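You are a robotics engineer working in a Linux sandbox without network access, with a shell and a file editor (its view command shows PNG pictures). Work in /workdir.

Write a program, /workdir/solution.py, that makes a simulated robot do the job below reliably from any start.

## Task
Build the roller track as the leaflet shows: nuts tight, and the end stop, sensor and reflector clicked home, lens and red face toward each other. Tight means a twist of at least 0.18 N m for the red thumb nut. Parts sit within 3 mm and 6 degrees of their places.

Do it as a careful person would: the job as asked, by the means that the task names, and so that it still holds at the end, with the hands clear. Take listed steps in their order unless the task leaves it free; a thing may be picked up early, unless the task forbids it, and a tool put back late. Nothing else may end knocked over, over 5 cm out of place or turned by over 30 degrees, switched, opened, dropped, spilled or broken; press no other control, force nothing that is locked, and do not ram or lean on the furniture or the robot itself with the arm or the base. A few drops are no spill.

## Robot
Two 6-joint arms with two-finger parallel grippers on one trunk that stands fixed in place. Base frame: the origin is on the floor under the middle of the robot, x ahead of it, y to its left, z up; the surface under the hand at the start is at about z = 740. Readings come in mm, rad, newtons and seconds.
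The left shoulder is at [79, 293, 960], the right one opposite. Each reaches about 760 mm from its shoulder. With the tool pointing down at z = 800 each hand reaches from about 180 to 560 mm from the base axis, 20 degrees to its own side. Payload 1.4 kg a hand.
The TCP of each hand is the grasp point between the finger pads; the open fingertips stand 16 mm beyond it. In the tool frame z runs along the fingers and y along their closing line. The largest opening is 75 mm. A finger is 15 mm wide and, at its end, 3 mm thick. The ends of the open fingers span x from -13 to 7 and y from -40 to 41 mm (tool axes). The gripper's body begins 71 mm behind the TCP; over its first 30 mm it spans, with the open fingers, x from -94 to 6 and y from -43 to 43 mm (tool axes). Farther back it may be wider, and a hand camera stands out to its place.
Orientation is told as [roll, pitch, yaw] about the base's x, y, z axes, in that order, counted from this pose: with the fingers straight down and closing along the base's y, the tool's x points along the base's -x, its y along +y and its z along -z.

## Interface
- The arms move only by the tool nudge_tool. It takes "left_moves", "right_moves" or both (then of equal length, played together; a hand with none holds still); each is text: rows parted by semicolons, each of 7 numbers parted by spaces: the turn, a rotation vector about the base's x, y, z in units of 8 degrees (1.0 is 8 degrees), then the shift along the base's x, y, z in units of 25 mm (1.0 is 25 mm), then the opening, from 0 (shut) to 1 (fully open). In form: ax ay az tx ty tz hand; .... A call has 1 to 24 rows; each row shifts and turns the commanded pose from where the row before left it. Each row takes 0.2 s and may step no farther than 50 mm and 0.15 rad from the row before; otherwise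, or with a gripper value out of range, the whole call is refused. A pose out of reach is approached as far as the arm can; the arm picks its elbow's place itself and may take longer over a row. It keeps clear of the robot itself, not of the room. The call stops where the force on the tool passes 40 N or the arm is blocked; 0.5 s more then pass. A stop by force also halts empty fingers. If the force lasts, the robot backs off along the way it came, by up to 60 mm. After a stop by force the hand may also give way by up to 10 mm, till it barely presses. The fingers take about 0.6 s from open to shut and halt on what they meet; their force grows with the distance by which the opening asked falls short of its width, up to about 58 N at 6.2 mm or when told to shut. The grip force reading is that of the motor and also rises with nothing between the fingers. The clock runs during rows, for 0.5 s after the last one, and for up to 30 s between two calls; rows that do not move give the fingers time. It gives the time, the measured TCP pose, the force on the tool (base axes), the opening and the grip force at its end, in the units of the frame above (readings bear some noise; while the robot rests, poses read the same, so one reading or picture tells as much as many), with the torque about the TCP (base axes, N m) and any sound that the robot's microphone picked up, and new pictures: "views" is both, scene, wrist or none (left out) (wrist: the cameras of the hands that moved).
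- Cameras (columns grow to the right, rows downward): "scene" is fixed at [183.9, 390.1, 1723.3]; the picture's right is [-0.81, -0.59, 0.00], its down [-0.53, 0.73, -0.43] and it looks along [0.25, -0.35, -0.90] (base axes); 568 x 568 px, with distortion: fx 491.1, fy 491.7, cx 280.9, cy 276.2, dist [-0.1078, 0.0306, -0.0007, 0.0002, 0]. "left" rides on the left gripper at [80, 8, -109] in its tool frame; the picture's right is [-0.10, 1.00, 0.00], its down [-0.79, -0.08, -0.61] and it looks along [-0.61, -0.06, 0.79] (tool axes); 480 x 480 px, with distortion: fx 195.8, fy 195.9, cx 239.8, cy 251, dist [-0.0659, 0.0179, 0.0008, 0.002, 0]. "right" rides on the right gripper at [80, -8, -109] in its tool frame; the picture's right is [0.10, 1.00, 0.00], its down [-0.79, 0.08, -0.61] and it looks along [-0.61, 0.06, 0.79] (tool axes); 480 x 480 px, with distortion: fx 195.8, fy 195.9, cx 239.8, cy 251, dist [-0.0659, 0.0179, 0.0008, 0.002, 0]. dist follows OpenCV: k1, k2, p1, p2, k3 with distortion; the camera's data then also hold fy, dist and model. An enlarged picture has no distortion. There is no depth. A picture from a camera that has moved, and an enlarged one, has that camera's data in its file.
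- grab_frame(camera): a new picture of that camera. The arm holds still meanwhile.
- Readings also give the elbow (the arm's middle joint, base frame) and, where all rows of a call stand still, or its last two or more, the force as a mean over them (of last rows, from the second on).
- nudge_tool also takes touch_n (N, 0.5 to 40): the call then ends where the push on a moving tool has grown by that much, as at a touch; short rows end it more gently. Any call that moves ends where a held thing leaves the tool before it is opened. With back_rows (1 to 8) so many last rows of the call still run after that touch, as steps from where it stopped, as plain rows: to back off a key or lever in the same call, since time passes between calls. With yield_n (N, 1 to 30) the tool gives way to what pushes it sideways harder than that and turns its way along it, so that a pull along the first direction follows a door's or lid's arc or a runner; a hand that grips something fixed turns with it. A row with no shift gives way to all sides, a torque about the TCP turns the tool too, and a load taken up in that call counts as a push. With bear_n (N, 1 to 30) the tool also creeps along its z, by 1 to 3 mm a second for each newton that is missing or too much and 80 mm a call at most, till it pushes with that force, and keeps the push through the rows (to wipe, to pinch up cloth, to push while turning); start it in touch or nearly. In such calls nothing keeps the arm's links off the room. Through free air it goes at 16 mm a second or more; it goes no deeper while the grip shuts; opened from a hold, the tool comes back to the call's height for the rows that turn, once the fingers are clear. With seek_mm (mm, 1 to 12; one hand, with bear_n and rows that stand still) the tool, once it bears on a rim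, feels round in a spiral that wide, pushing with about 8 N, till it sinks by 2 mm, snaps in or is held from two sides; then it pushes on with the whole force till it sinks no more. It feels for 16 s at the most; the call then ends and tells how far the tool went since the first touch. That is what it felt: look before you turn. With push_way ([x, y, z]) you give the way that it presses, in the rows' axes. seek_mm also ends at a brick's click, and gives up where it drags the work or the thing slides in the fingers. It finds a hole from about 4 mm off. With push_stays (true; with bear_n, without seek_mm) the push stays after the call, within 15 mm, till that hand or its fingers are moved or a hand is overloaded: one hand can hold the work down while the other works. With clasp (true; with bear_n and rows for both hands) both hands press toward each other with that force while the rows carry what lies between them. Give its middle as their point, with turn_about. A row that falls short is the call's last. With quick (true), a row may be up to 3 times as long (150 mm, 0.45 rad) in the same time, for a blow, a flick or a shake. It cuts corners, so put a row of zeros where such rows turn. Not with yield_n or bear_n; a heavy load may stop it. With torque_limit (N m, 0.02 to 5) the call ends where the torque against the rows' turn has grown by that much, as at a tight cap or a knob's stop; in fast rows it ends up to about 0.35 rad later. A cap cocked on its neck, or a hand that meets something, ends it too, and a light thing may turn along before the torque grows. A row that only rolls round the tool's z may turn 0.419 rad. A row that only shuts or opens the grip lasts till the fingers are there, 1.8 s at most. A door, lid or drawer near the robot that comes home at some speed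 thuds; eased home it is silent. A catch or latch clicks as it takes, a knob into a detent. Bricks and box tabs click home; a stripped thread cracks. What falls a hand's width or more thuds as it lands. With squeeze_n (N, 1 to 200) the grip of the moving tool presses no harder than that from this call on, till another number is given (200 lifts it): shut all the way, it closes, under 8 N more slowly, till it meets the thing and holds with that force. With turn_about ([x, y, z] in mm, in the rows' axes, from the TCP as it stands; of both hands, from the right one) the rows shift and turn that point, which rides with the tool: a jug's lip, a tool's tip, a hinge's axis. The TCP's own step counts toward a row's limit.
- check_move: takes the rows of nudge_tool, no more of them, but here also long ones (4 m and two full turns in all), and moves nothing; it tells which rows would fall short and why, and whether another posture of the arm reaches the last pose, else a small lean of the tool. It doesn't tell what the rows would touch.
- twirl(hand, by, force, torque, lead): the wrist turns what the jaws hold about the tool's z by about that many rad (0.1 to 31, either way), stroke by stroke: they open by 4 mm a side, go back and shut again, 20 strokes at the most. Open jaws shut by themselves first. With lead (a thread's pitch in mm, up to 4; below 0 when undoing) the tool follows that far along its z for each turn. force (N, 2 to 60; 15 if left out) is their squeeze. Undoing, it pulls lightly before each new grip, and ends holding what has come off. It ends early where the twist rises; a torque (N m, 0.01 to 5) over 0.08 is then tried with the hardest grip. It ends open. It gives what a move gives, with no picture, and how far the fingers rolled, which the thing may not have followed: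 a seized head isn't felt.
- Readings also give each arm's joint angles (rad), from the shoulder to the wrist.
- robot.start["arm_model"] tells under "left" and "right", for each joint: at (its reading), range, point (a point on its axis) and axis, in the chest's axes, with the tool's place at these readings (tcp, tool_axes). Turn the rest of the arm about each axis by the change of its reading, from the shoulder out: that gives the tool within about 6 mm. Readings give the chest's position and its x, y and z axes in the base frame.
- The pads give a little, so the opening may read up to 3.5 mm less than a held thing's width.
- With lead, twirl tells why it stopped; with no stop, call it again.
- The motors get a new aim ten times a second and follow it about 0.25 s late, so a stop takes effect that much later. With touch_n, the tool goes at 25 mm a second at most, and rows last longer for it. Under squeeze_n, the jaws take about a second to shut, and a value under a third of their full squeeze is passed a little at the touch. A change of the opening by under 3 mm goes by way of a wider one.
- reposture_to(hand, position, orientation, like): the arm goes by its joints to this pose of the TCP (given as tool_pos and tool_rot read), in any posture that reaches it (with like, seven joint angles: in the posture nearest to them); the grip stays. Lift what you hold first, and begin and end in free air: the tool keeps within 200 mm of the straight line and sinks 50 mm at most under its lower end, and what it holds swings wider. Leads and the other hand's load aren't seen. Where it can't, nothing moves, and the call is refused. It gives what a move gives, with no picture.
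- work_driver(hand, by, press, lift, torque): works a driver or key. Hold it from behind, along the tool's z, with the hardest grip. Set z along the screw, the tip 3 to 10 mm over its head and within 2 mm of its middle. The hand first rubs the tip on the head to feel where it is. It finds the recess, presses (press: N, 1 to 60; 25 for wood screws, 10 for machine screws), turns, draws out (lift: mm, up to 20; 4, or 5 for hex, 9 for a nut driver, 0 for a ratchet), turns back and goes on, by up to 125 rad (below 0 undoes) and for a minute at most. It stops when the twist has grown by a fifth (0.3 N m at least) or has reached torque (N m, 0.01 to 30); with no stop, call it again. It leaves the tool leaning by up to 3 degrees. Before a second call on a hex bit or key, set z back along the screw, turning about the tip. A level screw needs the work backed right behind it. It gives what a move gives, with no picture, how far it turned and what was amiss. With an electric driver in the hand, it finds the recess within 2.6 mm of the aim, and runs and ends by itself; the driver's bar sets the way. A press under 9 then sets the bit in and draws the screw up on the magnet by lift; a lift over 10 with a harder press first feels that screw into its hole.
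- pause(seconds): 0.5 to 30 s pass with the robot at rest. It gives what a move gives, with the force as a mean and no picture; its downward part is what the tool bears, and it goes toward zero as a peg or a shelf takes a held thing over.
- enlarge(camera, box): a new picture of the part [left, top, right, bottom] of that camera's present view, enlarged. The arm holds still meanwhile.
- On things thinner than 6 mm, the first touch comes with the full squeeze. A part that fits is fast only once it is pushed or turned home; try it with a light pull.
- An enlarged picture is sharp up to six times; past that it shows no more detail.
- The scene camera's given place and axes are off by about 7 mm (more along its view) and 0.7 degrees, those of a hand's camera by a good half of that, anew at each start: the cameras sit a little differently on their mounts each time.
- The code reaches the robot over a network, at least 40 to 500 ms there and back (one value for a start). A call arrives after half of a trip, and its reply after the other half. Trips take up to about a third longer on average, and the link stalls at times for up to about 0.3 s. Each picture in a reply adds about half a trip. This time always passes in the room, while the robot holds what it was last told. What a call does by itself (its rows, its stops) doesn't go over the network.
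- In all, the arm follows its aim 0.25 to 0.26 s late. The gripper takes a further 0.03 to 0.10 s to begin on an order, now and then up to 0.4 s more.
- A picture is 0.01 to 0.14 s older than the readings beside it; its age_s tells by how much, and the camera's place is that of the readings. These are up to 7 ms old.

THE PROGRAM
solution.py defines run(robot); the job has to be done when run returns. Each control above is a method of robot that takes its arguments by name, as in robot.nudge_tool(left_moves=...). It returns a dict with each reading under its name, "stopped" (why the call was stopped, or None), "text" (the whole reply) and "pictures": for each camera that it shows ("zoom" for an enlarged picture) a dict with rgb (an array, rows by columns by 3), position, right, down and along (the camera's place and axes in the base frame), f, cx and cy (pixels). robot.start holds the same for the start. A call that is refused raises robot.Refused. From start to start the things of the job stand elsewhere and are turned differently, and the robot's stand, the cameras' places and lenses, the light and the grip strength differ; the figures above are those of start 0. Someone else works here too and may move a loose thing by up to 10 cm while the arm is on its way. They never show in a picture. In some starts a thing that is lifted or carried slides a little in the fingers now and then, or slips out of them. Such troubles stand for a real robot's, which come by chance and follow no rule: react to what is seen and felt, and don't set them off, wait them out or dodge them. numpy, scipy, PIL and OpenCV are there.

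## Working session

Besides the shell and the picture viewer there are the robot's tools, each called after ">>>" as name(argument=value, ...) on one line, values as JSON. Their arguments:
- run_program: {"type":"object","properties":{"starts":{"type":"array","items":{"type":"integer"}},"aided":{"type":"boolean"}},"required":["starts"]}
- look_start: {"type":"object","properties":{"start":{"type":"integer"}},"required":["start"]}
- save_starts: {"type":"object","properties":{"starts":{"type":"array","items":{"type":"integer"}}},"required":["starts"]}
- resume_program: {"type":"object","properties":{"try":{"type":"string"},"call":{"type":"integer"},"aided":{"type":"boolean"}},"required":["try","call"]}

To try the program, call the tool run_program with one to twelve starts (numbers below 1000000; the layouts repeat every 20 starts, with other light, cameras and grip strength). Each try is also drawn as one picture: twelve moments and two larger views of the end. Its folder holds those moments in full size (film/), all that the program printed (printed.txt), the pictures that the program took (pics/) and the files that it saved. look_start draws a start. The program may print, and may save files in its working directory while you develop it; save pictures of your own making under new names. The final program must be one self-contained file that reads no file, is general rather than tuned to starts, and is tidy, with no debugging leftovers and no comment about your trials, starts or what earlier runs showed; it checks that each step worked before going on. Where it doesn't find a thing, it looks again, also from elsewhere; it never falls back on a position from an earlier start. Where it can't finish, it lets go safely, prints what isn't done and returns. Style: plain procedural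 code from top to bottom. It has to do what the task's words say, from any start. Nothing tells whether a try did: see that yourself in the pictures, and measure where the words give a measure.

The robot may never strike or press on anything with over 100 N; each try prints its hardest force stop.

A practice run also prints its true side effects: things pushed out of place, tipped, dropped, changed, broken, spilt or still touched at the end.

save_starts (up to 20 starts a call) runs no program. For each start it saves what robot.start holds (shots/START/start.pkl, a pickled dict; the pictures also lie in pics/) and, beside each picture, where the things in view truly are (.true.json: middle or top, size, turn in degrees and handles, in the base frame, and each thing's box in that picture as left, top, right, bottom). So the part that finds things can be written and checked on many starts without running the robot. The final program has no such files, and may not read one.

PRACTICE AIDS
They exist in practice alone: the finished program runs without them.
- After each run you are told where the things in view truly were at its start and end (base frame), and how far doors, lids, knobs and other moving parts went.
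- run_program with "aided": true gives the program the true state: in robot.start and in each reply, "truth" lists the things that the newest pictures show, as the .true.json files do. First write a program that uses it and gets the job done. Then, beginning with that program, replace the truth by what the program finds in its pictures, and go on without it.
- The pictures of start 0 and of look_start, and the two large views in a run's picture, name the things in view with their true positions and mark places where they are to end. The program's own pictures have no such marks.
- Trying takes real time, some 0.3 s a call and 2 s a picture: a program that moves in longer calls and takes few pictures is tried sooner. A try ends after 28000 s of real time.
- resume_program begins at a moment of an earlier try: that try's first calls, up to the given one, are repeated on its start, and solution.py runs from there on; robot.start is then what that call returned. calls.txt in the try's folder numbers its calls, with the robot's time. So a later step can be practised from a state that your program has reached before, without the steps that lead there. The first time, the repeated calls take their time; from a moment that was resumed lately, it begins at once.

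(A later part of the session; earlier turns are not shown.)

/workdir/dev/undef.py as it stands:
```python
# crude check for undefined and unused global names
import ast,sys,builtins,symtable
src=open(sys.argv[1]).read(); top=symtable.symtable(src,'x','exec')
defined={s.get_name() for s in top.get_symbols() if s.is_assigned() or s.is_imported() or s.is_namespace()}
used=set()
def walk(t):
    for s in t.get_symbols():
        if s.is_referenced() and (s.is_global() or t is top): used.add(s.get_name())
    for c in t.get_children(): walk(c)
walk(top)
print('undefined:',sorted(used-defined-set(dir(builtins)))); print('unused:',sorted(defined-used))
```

>>> run_program(starts=[60,61,62,63,67,70,71,78,64,68,75,79])

```text
start 60: the program ran to its end; ended at 1786 s after 1136 calls; force stops 0; side effects: none; picture: runs/035_start60/film.png
truly, at the start (base frame, mm): notched rail middle [576.0, 264.0, 757.0], turned 90.0 degrees; guide strip middle [585.0, -435.0, 746.0], turned -91.0 degrees; notched rail middle [690.0, 228.0, 757.0], turned -92.0 degrees; guide strip middle [633.0, -439.0, 746.0], turned -85.0 degrees; steel roller middle [447.0, 334.0, 760.0], turned -87.0 degrees; steel roller middle [443.0, 406.0, 760.0], turned -87.0 degrees; steel roller middle [453.0, 191.0, 760.0], turned -87.0 degrees; steel roller middle [448.0, 298.0, 760.0], turned -87.0 degrees; orange roller middle [451.0, 227.0, 760.0], turned -87.0 degrees; steel roller middle [450.0, 263.0, 760.0], turned -87.0 degrees; orange roller middle [445.0, 370.0, 760.0], turned -87.0 degrees; red thumb nut middle [714.0, -304.0, 747.0], turned -17.0 degrees; red thumb nut middle [729.0, -128.0, 747.0], turned 149.0 degrees; red thumb nut middle [324.0, -303.0, 747.0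], turned 20.0 degrees; red thumb nut middle [429.0, -575.0, 747.0], turned -2.0 degrees; end stop middle [428.0, -454.0, 776.0], turned -89.0 degrees
truly, at the end (base frame, mm): notched rail middle [504.0, -79.0, 769.0], turned 91.0 degrees; guide strip middle [505.0, -79.0, 792.0], turned 91.0 degrees; notched rail middle [380.0, -81.0, 769.0], turned -89.0 degrees; guide strip middle [380.0, -83.0, 792.0], turned 91.0 degrees; steel roller middle [441.0, -16.0, 779.0], turned -88.0 degrees; steel roller middle [440.0, 16.0, 779.0], turned -89.0 degrees; steel roller middle [442.0, -143.0, 779.0], turned -89.0 degrees; steel roller middle [442.0, -48.0, 779.0], turned -89.0 degrees; orange roller middle [443.0, -177.0, 779.0], turned -89.0 degrees; steel roller middle [441.0, -79.0, 779.0], turned -89.0 degrees; orange roller middle [442.0, -112.0, 779.0], turned -89.0 degrees; red thumb nut middle [507.0, -205.0, 805.0], turned -64.0 degrees; red thumb nut middle [383.0, -207.0, 805.0], turned 44.0 degrees; red thumb nut middle [502.0, 45.0, 805.0], turned 120.0 degrees; red thumb nut middle [378.0, 43.0, 805.0], turned -162.0 degrees; end stop middle [446.0, -237.0, 782.0], turned -89.0 degrees
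layout 0
real 2634 s sim 1786 cpu 149 troubles 0

start 61: the program ran to its end; ended at 1356 s after 897 calls; force stops 12, the hardest at 40 N; side effects: none; picture: runs/035_start61/film.png
truly, at the start (base frame, mm): notched rail middle [699.0, 367.0, 757.0], turned 83.0 degrees; guide strip middle [745.0, -322.0, 746.0], turned -96.0 degrees; notched rail middle [575.0, 439.0, 757.0], turned -64.0 degrees; guide strip middle [584.0, -351.0, 746.0], turned 94.0 degrees; steel roller middle [390.0, 458.0, 760.0], turned -89.0 degrees; steel roller middle [388.0, 530.0, 760.0], turned -89.0 degrees; steel roller middle [393.0, 315.0, 760.0], turned -89.0 degrees; steel roller middle [390.0, 422.0, 760.0], turned -89.0 degrees; orange roller middle [392.0, 350.0, 760.0], turned -89.0 degrees; steel roller middle [391.0, 387.0, 760.0], turned -89.0 degrees; orange roller middle [389.0, 494.0, 760.0], turned -89.0 degrees; red thumb nut middle [368.0, -212.0, 747.0], turned -75.0 degrees; red thumb nut middle [345.0, -321.0, 747.0], turned -101.0 degrees; red thumb nut middle [380.0, 31.0, 747.0], turned -146.0 degrees; red thumb nut middle [641.0, -171.0, 747.0], turned -104.0 degrees; end stop middle [470.0, -338.0, 776.0], turned -105.0 degrees
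truly, at the end (base frame, mm): notched rail middle [395.0, 68.0, 769.0], turned -89.0 degrees; guide strip middle [396.0, 68.0, 792.0], turned -89.0 degrees; notched rail middle [520.0, 71.0, 769.0], turned -89.0 degrees; guide strip middle [519.0, 71.0, 792.0], turned -89.0 degrees; steel roller middle [457.0, 6.0, 779.0], turned -89.0 degrees; steel roller middle [459.0, 101.0, 779.0], turned -89.0 degrees; orange roller middle [460.0, -26.0, 779.0], turned -88.0 degrees; steel roller middle [456.0, 70.0, 779.0], turned -89.0 degrees; orange roller middle [458.0, 37.0, 779.0], turned -89.0 degrees; red thumb nut middle [523.0, -55.0, 811.0], turned 37.0 degrees; red thumb nut middle [394.0, 192.0, 805.0], turned -169.0 degrees; red thumb nut middle [609.0, -111.0, 747.0], turned -120.0 degrees; end stop middle [470.0, -338.0, 776.0], turned -105.0 degrees; yellow sensor middle [329.0, -137.0, 779.0], turned -133.0 degrees; red reflector middle [505.0, -207.0, 786.0], turned -105.0 degrees; roller cradle middle [390.0, 422.0, 752.0], turned -89.0 degrees
layout 1
Given up, as the arm did not get there: stopped in row 7 (right hand): the force on the tool passed its limit at 40 N (the readings are from after the stop); the commanded pose is now the measured one.  Not done: nut, nut, stop, sensor, reflector
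real 1902 s sim 1356 cpu 124 troubles 10

start 62: the program ran to its end; ended at 2341 s after 1208 calls; force stops 0; side effects: none; picture: runs/035_start62/film.png
truly, at the start (base frame, mm): notched rail middle [575.0, 289.0, 757.0], turned -88.0 degrees; guide strip middle [562.0, -432.0, 746.0], turned 89.0 degrees; notched rail middle [643.0, 306.0, 757.0], turned -87.0 degrees; guide strip middle [742.0, -462.0, 746.0], turned 64.0 degrees; steel roller middle [446.0, 310.0, 760.0], turned -98.0 degrees; steel roller middle [457.0, 381.0, 760.0], turned -98.0 degrees; steel roller middle [425.0, 169.0, 760.0], turned -98.0 degrees; steel roller middle [441.0, 275.0, 760.0], turned -98.0 degrees; orange roller middle [430.0, 203.0, 760.0], turned -98.0 degrees; steel roller middle [436.0, 240.0, 760.0], turned -98.0 degrees; orange roller middle [451.0, 346.0, 760.0], turned -98.0 degrees; red thumb nut middle [372.0, -554.0, 747.0], turned 15.0 degrees; red thumb nut middle [639.0, -332.0, 747.0], turned -146.0 degrees; red thumb nut middle [634.0, -509.0, 747.0], turned 100.0 degrees; red thumb nut middle [427.0, -522.0, 747.0], turned 79.0 degrees; end stop middle [429.0, -455.0, 776.0], turned -83.0 degrees
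truly, at the end (base frame, mm): notched rail middle [505.0, -78.0, 769.0], turned -90.0 degrees; guide strip middle [381.0, -78.0, 792.0], turned 90.0 degrees; notched rail middle [380.0, -78.0, 769.0], turned 90.0 degrees; guide strip middle [505.0, -80.0, 792.0], turned 90.0 degrees; steel roller middle [441.0, -13.0, 779.0], turned -90.0 degrees; steel roller middle [441.0, 18.0, 779.0], turned -90.0 degrees; steel roller middle [440.0, -142.0, 779.0], turned -90.0 degrees; steel roller middle [441.0, -46.0, 779.0], turned -90.0 degrees; orange roller middle [441.0, -175.0, 779.0], turned -90.0 degrees; steel roller middle [441.0, -77.0, 779.0], turned -90.0 degrees; orange roller middle [443.0, -109.0, 779.0], turned -90.0 degrees; red thumb nut middle [382.0, 46.0, 805.0], turned -146.0 degrees; red thumb nut middle [506.0, 46.0, 805.0], turned -99.0 degrees; red thumb nut middle [381.0, -204.0, 805.0], turned -61.0 degrees; red thumb nut middle [505.0, -204.0, 805.0], turned -91.0 degrees; end stop middle [443.0, -235.0, 782.0], turned -90.0 degrees
layout 2
real 3277 s sim 2341 cpu 196 troubles 1

start 63: the program ran to its end; ended at 1931 s after 1215 calls; force stops 0; side effects: none; picture: runs/035_start63/film.png
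truly, at the start (base frame, mm): notched rail middle [620.0, 411.0, 757.0], turned -80.0 degrees; guide strip middle [614.0, -284.0, 746.0], turned -85.0 degrees; notched rail middle [732.0, 413.0, 757.0], turned -91.0 degrees; guide strip middle [689.0, -302.0, 746.0], turned -84.0 degrees; steel roller middle [470.0, 443.0, 760.0], turned -101.0 degrees; steel roller middle [483.0, 514.0, 760.0], turned -101.0 degrees; steel roller middle [444.0, 302.0, 760.0], turned -101.0 degrees; steel roller middle [463.0, 408.0, 760.0], turned -101.0 degrees; orange roller middle [450.0, 337.0, 760.0], turned -101.0 degrees; steel roller middle [457.0, 373.0, 760.0], turned -101.0 degrees; orange roller middle [477.0, 478.0, 760.0], turned -101.0 degrees; red thumb nut middle [405.0, -258.0, 747.0], turned 15.0 degrees; red thumb nut middle [417.0, -99.0, 747.0], turned -89.0 degrees; red thumb nut middle [549.0, -430.0, 747.0], turned 40.0 degrees; red thumb nut middle [543.0, -221.0, 747.0], turned -170.0 degrees; end stop middle [475.0, -305.0, 776.0], turned -90.0 degrees
truly, at the end (base frame, mm): notched rail middle [494.0, 76.0, 769.0], turned 91.0 degrees; guide strip middle [493.0, 74.0, 792.0], turned 91.0 degrees; notched rail middle [368.0, 73.0, 769.0], turned -89.0 degrees; guide strip middle [370.0, 71.0, 792.0], turned 91.0 degrees; steel roller middle [430.0, 139.0, 779.0], turned -89.0 degrees; steel roller middle [429.0, 170.0, 779.0], turned -89.0 degrees; steel roller middle [432.0, 11.0, 779.0], turned -89.0 degrees; steel roller middle [430.0, 107.0, 779.0], turned -89.0 degrees; orange roller middle [432.0, -21.0, 779.0], turned -89.0 degrees; steel roller middle [431.0, 75.0, 779.0], turned -89.0 degrees; orange roller middle [432.0, 43.0, 779.0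], turned -89.0 degrees; red thumb nut middle [496.0, -50.0, 805.0], turned -16.0 degrees; red thumb nut middle [367.0, 197.0, 805.0], turned -34.0 degrees; red thumb nut middle [372.0, -53.0, 805.0], turned 55.0 degrees; red thumb nut middle [491.0, 200.0, 805.0], turned 85.0 degrees; end stop middle [434.0, -82.0, 782.0], turned -89.0 degrees
layout 3
real 2880 s sim 1931 cpu 187 troubles 0

start 67: the program ran to its end; ended at 1896 s after 1147 calls; force stops 13, the hardest at 40 N; side effects: none; picture: runs/035_start67/film.png
truly, at the start (base frame, mm): notched rail middle [500.0, 407.0, 757.0], turned 8.0 degrees; guide strip middle [648.0, -468.0, 746.0], turned -93.0 degrees; notched rail middle [810.0, 236.0, 757.0], turned -92.0 degrees; guide strip middle [693.0, -475.0, 746.0], turned -91.0 degrees; steel roller middle [504.0, 231.0, 760.0], turned -88.0 degrees; steel roller middle [501.0, 303.0, 760.0], turned -88.0 degrees; steel roller middle [509.0, 88.0, 760.0], turned -88.0 degrees; steel roller middle [505.0, 195.0, 760.0], turned -88.0 degrees; orange roller middle [508.0, 123.0, 760.0], turned -88.0 degrees; steel roller middle [506.0, 160.0, 760.0], turned -88.0 degrees; orange roller middle [502.0, 267.0, 760.0], turned -88.0 degrees; red thumb nut middle [783.0, -470.0, 747.0], turned 27.0 degrees; red thumb nut middle [459.0, -390.0, 747.0], turned 68.0 degrees; red thumb nut middle [378.0, -319.0, 747.0], turned -141.0 degrees; red thumb nut middle [757.0, -418.0, 747.0], turned -14.0 degrees; end stop middle [531.0, -528.0, 776.0], turned -103.0 degrees
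truly, at the end (base frame, mm): notched rail middle [504.0, -132.0, 769.0], turned -90.0 degrees; guide strip middle [379.0, -133.0, 792.0], turned 90.0 degrees; notched rail middle [379.0, -132.0, 769.0], turned -90.0 degrees; guide strip middle [504.0, -133.0, 792.0], turned 89.0 degrees; steel roller middle [440.0, -67.0, 779.0], turned -90.0 degrees; steel roller middle [440.0, -35.0, 779.0], turned -90.0 degrees; steel roller middle [440.0, -196.0, 779.0], turned -90.0 degrees; steel roller middle [441.0, -99.0, 779.0], turned -90.0 degrees; orange roller middle [439.0, -228.0, 779.0], turned -90.0 degrees; steel roller middle [439.0, -132.0, 779.0], turned -90.0 degrees; orange roller middle [441.0, -164.0, 779.0], turned -90.0 degrees; red thumb nut middle [783.0, -470.0, 747.0], turned 27.0 degrees; red thumb nut middle [459.0, -390.0, 747.0], turned 68.0 degrees; red thumb nut middle [504.0, -8.0, 811.0], turned -167.0 degrees; red thumb nut middle [757.0, -418.0, 747.0], turned -14.0 degrees; end stop middle [531.0, -528.0, 776.0], turned -103.0 degrees
layout 7
Given up, as the fingers missed the nut 2.  Not done: nut, nut, nut, nut, stop, sensor, reflector
real 2379 s sim 1896 cpu 341 troubles 13

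start 70: the program ran to its end; ended at 2132 s after 1314 calls; force stops 0; side effects: none; picture: runs/035_start70/film.png
truly, at the start (base frame, mm): notched rail middle [592.0, 359.0, 757.0], turned -93.0 degrees; guide strip middle [581.0, -312.0, 746.0], turned -90.0 degrees; notched rail middle [664.0, 361.0, 757.0], turned -95.0 degrees; guide strip middle [634.0, -351.0, 746.0], turned -92.0 degrees; steel roller middle [457.0, 390.0, 760.0], turned -102.0 degrees; steel roller middle [472.0, 461.0, 760.0], turned -102.0 degrees; steel roller middle [427.0, 250.0, 760.0], turned -102.0 degrees; steel roller middle [449.0, 355.0, 760.0], turned -102.0 degrees; orange roller middle [434.0, 285.0, 760.0], turned -102.0 degrees; steel roller middle [442.0, 321.0, 760.0], turned -102.0 degrees; orange roller middle [464.0, 426.0, 760.0], turned -102.0 degrees; red thumb nut middle [730.0, -208.0, 747.0], turned -151.0 degrees; red thumb nut middle [794.0, -309.0, 747.0], turned -132.0 degrees; red thumb nut middle [404.0, -429.0, 747.0], turned -107.0 degrees; red thumb nut middle [515.0, -432.0, 747.0], turned -171.0 degrees; end stop middle [514.0, -338.0, 776.0], turned -71.0 degrees
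truly, at the end (base frame, mm): notched rail middle [501.0, 20.0, 769.0], turned 90.0 degrees; guide strip middle [502.0, 19.0, 792.0], turned 90.0 degrees; notched rail middle [377.0, 20.0, 769.0], turned 90.0 degrees; guide strip middle [377.0, 19.0, 792.0], turned 90.0 degrees; steel roller middle [437.0, 85.0, 779.0], turned -90.0 degrees; steel roller middle [439.0, 117.0, 779.0], turned -90.0 degrees; steel roller middle [439.0, -43.0, 779.0], turned -90.0 degrees; steel roller middle [437.0, 53.0, 779.0], turned -90.0 degrees; orange roller middle [439.0, -75.0, 779.0], turned -90.0 degrees; steel roller middle [437.0, 21.0, 779.0], turned -90.0 degrees; orange roller middle [439.0, -11.0, 779.0], turned -90.0 degrees; red thumb nut middle [377.0, 144.0, 805.0], turned -78.0 degrees; red thumb nut middle [378.0, -106.0, 805.0], turned -153.0 degrees; red thumb nut middle [501.0, 145.0, 805.0], turned 86.0 degrees; red thumb nut middle [502.0, -105.0, 805.0], turned 2.0 degrees; end stop middle [441.0, -137.0, 782.0], turned -89.0 degrees
layout 10
Given up, as there is no way to fetch the reflector.  Not done: reflector
real 3053 s sim 2132 cpu 213 troubles 8

start 71: the program ran to its end; ended at 2096 s after 1316 calls; force stops 0; side effects: none; picture: runs/035_start71/film.png
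truly, at the start (base frame, mm): notched rail middle [637.0, 365.0, 757.0], turned 94.0 degrees; guide strip middle [635.0, -325.0, 746.0], turned -89.0 degrees; notched rail middle [796.0, 428.0, 757.0], turned -111.0 degrees; guide strip middle [680.0, -319.0, 746.0], turned 91.0 degrees; steel roller middle [467.0, 399.0, 760.0], turned -77.0 degrees; steel roller middle [450.0, 469.0, 760.0], turned -77.0 degrees; steel roller middle [500.0, 260.0, 760.0], turned -77.0 degrees; steel roller middle [475.0, 364.0, 760.0], turned -77.0 degrees; orange roller middle [492.0, 294.0, 760.0], turned -77.0 degrees; steel roller middle [484.0, 330.0, 760.0], turned -77.0 degrees; orange roller middle [459.0, 434.0, 760.0], turned -77.0 degrees; red thumb nut middle [580.0, -370.0, 747.0], turned 58.0 degrees; red thumb nut middle [534.0, -257.0, 747.0], turned -153.0 degrees; red thumb nut middle [382.0, -220.0, 747.0], turned 134.0 degrees; red thumb nut middle [459.0, -405.0, 747.0], turned 120.0 degrees; end stop middle [455.0, -340.0, 776.0], turned -89.0 degrees
truly, at the end (base frame, mm): notched rail middle [503.0, 21.0, 769.0], turned 90.0 degrees; guide strip middle [504.0, 19.0, 792.0], turned 90.0 degrees; notched rail middle [379.0, 21.0, 769.0], turned -90.0 degrees; guide strip middle [381.0, 19.0, 792.0], turned 90.0 degrees; steel roller middle [441.0, 84.0, 779.0], turned -90.0 degrees; steel roller middle [441.0, 117.0, 779.0], turned -90.0 degrees; steel roller middle [442.0, -43.0, 779.0], turned -90.0 degrees; steel roller middle [441.0, 53.0, 779.0], turned -90.0 degrees; orange roller middle [440.0, -75.0, 779.0], turned -90.0 degrees; steel roller middle [441.0, 21.0, 779.0], turned -90.0 degrees; orange roller middle [441.0, -11.0, 779.0],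 turned -90.0 degrees; red thumb nut middle [380.0, -105.0, 805.0], turned 43.0 degrees; red thumb nut middle [504.0, -105.0, 805.0], turned 6.0 degrees; red thumb nut middle [504.0, 145.0, 805.0], turned 120.0 degrees; red thumb nut middle [380.0, 145.0, 805.0], turned 173.0 degrees; end stop middle [442.0, -136.0, 782.0], turned -90.0 degrees
layout 11
Given up, as there is no way to fetch the sensor.  Not done: sensor, reflector
real 3268 s sim 2096 cpu 233 troubles 8

start 78: the program ran to its end; ended at 1717 s after 1141 calls; force stops 0; side effects: none; picture: runs/035_start78/film.png
truly, at the start (base frame, mm): notched rail middle [596.0, 385.0, 757.0], turned 96.0 degrees; guide strip middle [588.0, -319.0, 746.0], turned -86.0 degrees; notched rail middle [778.0, 452.0, 757.0], turned 128.0 degrees; guide strip middle [656.0, -322.0, 746.0], turned -89.0 degrees; steel roller middle [418.0, 399.0, 760.0], turned -69.0 degrees; steel roller middle [392.0, 466.0, 760.0], turned -69.0 degrees; steel roller middle [470.0, 265.0, 760.0], turned -69.0 degrees; steel roller middle [431.0, 365.0, 760.0], turned -69.0 degrees; orange roller middle [458.0, 298.0, 760.0], turned -69.0 degrees; steel roller middle [444.0, 333.0, 760.0], turned -69.0 degrees; orange roller middle [405.0, 433.0, 760.0], turned -69.0 degrees; red thumb nut middle [336.0, -358.0, 747.0], turned 83.0 degrees; red thumb nut middle [406.0, -473.0, 747.0], turned -48.0 degrees; red thumb nut middle [717.0, -410.0, 747.0], turned -131.0 degrees; red thumb nut middle [507.0, -446.0, 747.0], turned -27.0 degrees; end stop middle [421.0, -341.0, 776.0], turned -97.0 degrees
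truly, at the end (base frame, mm): notched rail middle [519.0, 20.0, 769.0], turned 90.0 degrees; guide strip middle [520.0, 19.0, 792.0], turned 90.0 degrees; notched rail middle [395.0, 20.0, 769.0], turned 90.0 degrees; guide strip middle [395.0, 21.0, 792.0], turned 90.0 degrees; steel roller middle [459.0, 84.0, 779.0], turned -90.0 degrees; steel roller middle [457.0, 116.0, 779.0], turned -90.0 degrees; steel roller middle [455.0, -43.0, 779.0], turned -90.0 degrees; steel roller middle [455.0, 53.0, 779.0], turned -90.0 degrees; orange roller middle [458.0, -75.0, 779.0], turned -90.0 degrees; steel roller middle [455.0, 21.0, 779.0], turned -90.0 degrees; orange roller middle [457.0, -11.0, 779.0], turned -90.0 degrees; red thumb nut middle [520.0, 144.0, 805.0], turned 149.0 degrees; red thumb nut middle [396.0, 145.0, 805.0], turned 51.0 degrees; red thumb nut middle [395.0, -105.0, 805.0], turned -130.0 degrees; red thumb nut middle [519.0, -106.0, 805.0], turned 131.0 degrees; end stop middle [457.0, -136.0, 782.0], turned -90.0 degrees
layout 18
real 2548 s sim 1717 cpu 162 troubles 1

start 64: the program ran to its end; ended at 1499 s after 747 calls; force stops 0; side effects: track roller1 is still touched; picture: runs/035_start64/film.png
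truly, at the start (base frame, mm): notched rail middle [692.0, 376.0, 757.0], turned -90.0 degrees; guide strip middle [622.0, -450.0, 746.0], turned 105.0 degrees; notched rail middle [638.0, 305.0, 757.0], turned -86.0 degrees; guide strip middle [791.0, -413.0, 746.0], turned -71.0 degrees; steel roller middle [496.0, 371.0, 760.0], turned -123.0 degrees; steel roller middle [536.0, 431.0, 760.0], turned -123.0 degrees; steel roller middle [418.0, 251.0, 760.0], turned -123.0 degrees; steel roller middle [477.0, 341.0, 760.0], turned -123.0 degrees; orange roller middle [437.0, 281.0, 760.0], turned -123.0 degrees; steel roller middle [457.0, 311.0, 760.0], turned -123.0 degrees; orange roller middle [516.0, 401.0, 760.0], turned -123.0 degrees; red thumb nut middle [368.0, -36.0, 747.0], turned 176.0 degrees; red thumb nut middle [540.0, -249.0, 747.0], turned 156.0 degrees; red thumb nut middle [543.0, -442.0, 747.0], turned -19.0 degrees; red thumb nut middle [337.0, -395.0, 747.0], turned 95.0 degrees; end stop middle [422.0, -391.0, 776.0], turned -91.0 degrees
truly, at the end (base frame, mm): notched rail middle [382.0, -30.0, 769.0], turned 91.0 degrees; guide strip middle [622.0, -450.0, 746.0], turned 105.0 degrees; notched rail middle [506.0, -28.0, 769.0], turned -89.0 degrees; guide strip middle [791.0, -413.0, 746.0], turned -71.0 degrees; steel roller middle [451.0, -3.0, 863.0], turned -88.0 degrees; steel roller middle [536.0, 431.0, 760.0], turned -123.0 degrees; steel roller middle [443.0, -92.0, 779.0], turned -89.0 degrees; steel roller middle [446.0, 4.0, 779.0], turned 91.0 degrees; orange roller middle [437.0, 281.0, 760.0], turned -123.0 degrees; steel roller middle [442.0, -29.0, 779.0], turned -89.0 degrees; orange roller middle [516.0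, 401.0, 760.0], turned -123.0 degrees; red thumb nut middle [320.0, -239.0, 747.0], turned -109.0 degrees; red thumb nut middle [540.0, -249.0, 747.0], turned 156.0 degrees; red thumb nut middle [543.0, -442.0, 747.0], turned -19.0 degrees; red thumb nut middle [337.0, -395.0, 747.0], turned 95.0 degrees; end stop middle [422.0, -391.0, 776.0], turned -91.0 degrees
layout 4
Given up, as the steel 5 does not go in.  Not done: steel, steel, steel, orange, orange, strip, strip, nut, nut, nut, nut, stop, sensor, reflector
The hands are not clear, as there is no room for the steel 5.
real 2334 s sim 1498 cpu 351 troubles 17

start 68: the program ran to its end; ended at 3101 s after 1660 calls; force stops 0; side effects: none; picture: runs/035_start68/film.png
truly, at the start (base frame, mm): notched rail middle [541.0, 359.0, 757.0], turned -93.0 degrees; guide strip middle [609.0, -408.0, 746.0], turned -88.0 degrees; notched rail middle [735.0, 349.0, 757.0], turned 178.0 degrees; guide strip middle [686.0, -141.0, 746.0], turned -84.0 degrees; steel roller middle [404.0, 365.0, 760.0], turned -98.0 degrees; steel roller middle [413.0, 436.0, 760.0], turned -98.0 degrees; steel roller middle [385.0, 223.0, 760.0], turned -98.0 degrees; steel roller middle [399.0, 329.0, 760.0], turned -98.0 degrees; orange roller middle [389.0, 258.0, 760.0], turned -98.0 degrees; steel roller middle [394.0, 294.0, 760.0], turned -98.0 degrees; orange roller middle [408.0, 401.0, 760.0], turned -98.0 degrees; red thumb nut middle [511.0, -389.0, 747.0], turned -126.0 degrees; red thumb nut middle [377.0, 58.0, 747.0], turned 151.0 degrees; red thumb nut middle [368.0, -98.0, 747.0], turned 100.0 degrees; red thumb nut middle [365.0, -496.0, 747.0], turned 139.0 degrees; end stop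 middle [409.0, -418.0, 776.0], turned -91.0 degrees
truly, at the end (base frame, mm): notched rail middle [511.0, -31.0, 769.0], turned -90.0 degrees; guide strip middle [387.0, -32.0, 792.0], turned 90.0 degrees; notched rail middle [386.0, -31.0, 769.0], turned 90.0 degrees; guide strip middle [511.0, -32.0, 792.0], turned -90.0 degrees; steel roller middle [447.0, 34.0, 779.0], turned -90.0 degrees; steel roller middle [446.0, 66.0, 779.0], turned -90.0 degrees; steel roller middle [447.0, -94.0, 779.0], turned -90.0 degrees; steel roller middle [448.0, 2.0, 779.0], turned -90.0 degrees; orange roller middle [448.0, -126.0, 779.0], turned -90.0 degrees; steel roller middle [447.0, -30.0, 779.0], turned -90.0 degrees; orange roller middle [447.0, -63.0, 779.0], turned -90.0 degrees; red thumb nut middle [511.0, -389.0, 747.0], turned -126.0 degrees; red thumb nut middle [511.0, 93.0, 805.0], turned 119.0 degrees; red thumb nut middle [387.0, 94.0, 805.0], turned 73.0 degrees; red thumb nut middle [365.0, -496.0, 747.0], turned 139.0 degrees; end stop middle [409.0, -418.0, 776.0], turned -91.0 degrees
layout 8
get('limit', 3100): raise RuntimeError('TOO LONG')
                                             ^^^^^^^^^^^^^^^^^^^^^^^^^^^^^^
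RuntimeError: TOO LONG

real 3699 s sim 3101 cpu 549 troubles 9

start 75: the program ran to its end; ended at 2153 s after 1234 calls; force stops 0; side effects: none; picture: runs/035_start75/film.png
truly, at the start (base frame, mm): notched rail middle [605.0, 261.0, 757.0], turned -93.0 degrees; guide strip middle [696.0, -251.0, 746.0], turned 78.0 degrees; notched rail middle [661.0, 302.0, 757.0], turned 89.0 degrees; guide strip middle [599.0, -422.0, 746.0], turned 77.0 degrees; steel roller middle [435.0, 313.0, 760.0], turned -83.0 degrees; steel roller middle [426.0, 384.0, 760.0], turned -83.0 degrees; steel roller middle [453.0, 171.0, 760.0], turned -83.0 degrees; steel roller middle [440.0, 277.0, 760.0], turned -83.0 degrees; orange roller middle [449.0, 205.0, 760.0], turned -83.0 degrees; steel roller middle [444.0, 242.0, 760.0], turned -83.0 degrees; orange roller middle [431.0, 348.0, 760.0], turned -83.0 degrees; red thumb nut middle [353.0, -82.0, 747.0], turned -156.0 degrees; red thumb nut middle [489.0, -463.0, 747.0], turned 1.0 degrees; red thumb nut middle [367.0, -519.0, 747.0], turned -124.0 degrees; red thumb nut middle [462.0, -519.0, 747.0], turned -139.0 degrees; end stop middle [425.0, -455.0, 776.0], turned -90.0 degrees
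truly, at the end (base frame, mm): notched rail middle [506.0, -76.0, 769.0], turned -90.0 degrees; guide strip middle [382.0, -79.0, 792.0], turned 90.0 degrees; notched rail middle [382.0, -77.0, 769.0], turned -90.0 degrees; guide strip middle [506.0, -78.0, 792.0], turned 90.0 degrees; steel roller middle [442.0, -13.0, 779.0], turned -89.0 degrees; steel roller middle [442.0, 20.0, 779.0], turned -90.0 degrees; steel roller middle [443.0, -140.0, 779.0], turned -90.0 degrees; steel roller middle [444.0, -45.0, 779.0], turned -90.0 degrees; orange roller middle [446.0, -173.0, 779.0], turned -90.0 degrees; steel roller middle [442.0, -76.0, 779.0], turned -90.0 degrees; orange roller middle [443.0, -108.0, 779.0], turned -90.0 degrees; red thumb nut middle [506.0, 48.0, 805.0], turned -41.0 degrees; red thumb nut middle [507.0, -202.0, 805.0], turned -164.0 degrees; red thumb nut middle [382.0, 47.0, 805.0], turned 78.0 degrees; red thumb nut middle [383.0, -203.0, 805.0], turned 79.0 degrees; end stop middle [445.0, -234.0, 782.0], turned -90.0 degrees
layout 15
real 3007 s sim 2153 cpu 198 troubles 4

start 79: the program ran to its end; ended at 1380 s after 734 calls; force stops 1, the hardest at 40 N; side effects: track nut1 on the floor; picture: runs/035_start79/film.png
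truly, at the start (base frame, mm): notched rail middle [576.0, 356.0, 757.0], turned -89.0 degrees; guide strip middle [345.0, -267.0, 746.0], turned 91.0 degrees; notched rail middle [641.0, 353.0, 757.0], turned -95.0 degrees; guide strip middle [513.0, -509.0, 746.0], turned 4.0 degrees; steel roller middle [441.0, 379.0, 760.0], turned -93.0 degrees; steel roller middle [444.0, 451.0, 760.0], turned -93.0 degrees; steel roller middle [434.0, 236.0, 760.0], turned -93.0 degrees; steel roller middle [439.0, 343.0, 760.0], turned -93.0 degrees; orange roller middle [435.0, 271.0, 760.0], turned -93.0 degrees; steel roller middle [437.0, 308.0, 760.0], turned -93.0 degrees; orange roller middle [443.0, 415.0, 760.0], turned -93.0 degrees; red thumb nut middle [332.0, -454.0, 747.0], turned 2.0 degrees; red thumb nut middle [645.0, -259.0, 747.0], turned 41.0 degrees; red thumb nut middle [692.0, -188.0, 747.0], turned -123.0 degrees; red thumb nut middle [591.0, -317.0, 747.0], turned 126.0 degrees; end stop middle [425.0, -387.0, 776.0], turned -97.0 degrees
truly, at the end (base frame, mm): notched rail middle [511.0, -27.0, 769.0], turned 91.0 degrees; guide strip middle [512.0, -29.0, 792.0], turned -90.0 degrees; notched rail middle [387.0, -29.0, 769.0], turned -89.0 degrees; guide strip middle [388.0, -31.0, 792.0], turned 91.0 degrees; steel roller middle [447.0, 36.0, 779.0], turned -89.0 degrees; steel roller middle [450.0, 68.0, 779.0], turned -89.0 degrees; steel roller middle [449.0, -92.0, 779.0], turned -89.0 degrees; steel roller middle [447.0, 4.0, 779.0], turned -89.0 degrees; orange roller middle [450.0, -125.0, 779.0], turned -89.0 degrees; steel roller middle [448.0, -28.0, 779.0], turned -89.0 degrees; orange roller middle [450.0, -60.0, 779.0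], turned -89.0 degrees; red thumb nut middle [-3.0, -821.0, 7.0], turned -70.0 degrees; red thumb nut middle [645.0, -259.0, 747.0], turned 41.0 degrees; red thumb nut middle [692.0, -188.0, 747.0], turned -123.0 degrees; red thumb nut middle [591.0, -317.0, 747.0], turned 126.0 degrees; end stop middle [425.0, -387.0, 776.0], turned -97.0 degrees
layout 19
Given up, as the nut 1 is lost.  Not done: nut, nut, nut, nut, stop, sensor, reflector
real 1605 s sim 1380 cpu 113 troubles 11
```

```bash
cd /workdir && ls && wc -l src/*.py && ls runs | tail -15 && cat lg.sh mk.sh
```

```text
dev
lg.sh
mk.sh
pics
runs
shots
solution.py
src
start0
tmp
    82 src/a_head.py
    47 src/b_kin.py
   224 src/c_models.py
   266 src/d_vision.py
   289 src/e_belief.py
   301 src/f_motion.py
   372 src/g_survey.py
   353 src/h_plan.py
   231 src/i_handle.py
   165 src/j_bring.py
   261 src/k_steps.py
    19 src/l_run.py
    80 src/z_dev.py
  2690 total
034_start17
034_start8
034_start9
035_start60
035_start61
035_start62
035_start63
035_start64
035_start67
035_start68
035_start70
035_start71
035_start75
035_start78
035_start79
#!/bin/bash
# lg.sh RUN [from] [to]
awk -v a=${2:-0} -v b=${3:-99999} '!($1+0>0) || ($1>=a && $1<=b)' /workdir/runs/$1*/log.txt | grep -v -e 'stops so far' -e '  arrive' -e '  fit' -e candidate -e ' held .* \[' -e '^  *[~^]' | sed "s/np.float64//g; s/, 'final.*}/}/; s/'//g" | cut -c1-${W:-200}
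#!/bin/bash
cd /workdir && cat src/[a-z]_*.py dev/$1.py > solution.py && python -c "import ast;ast.parse(open('solution.py').read())" && python dev/undef.py solution.py
```

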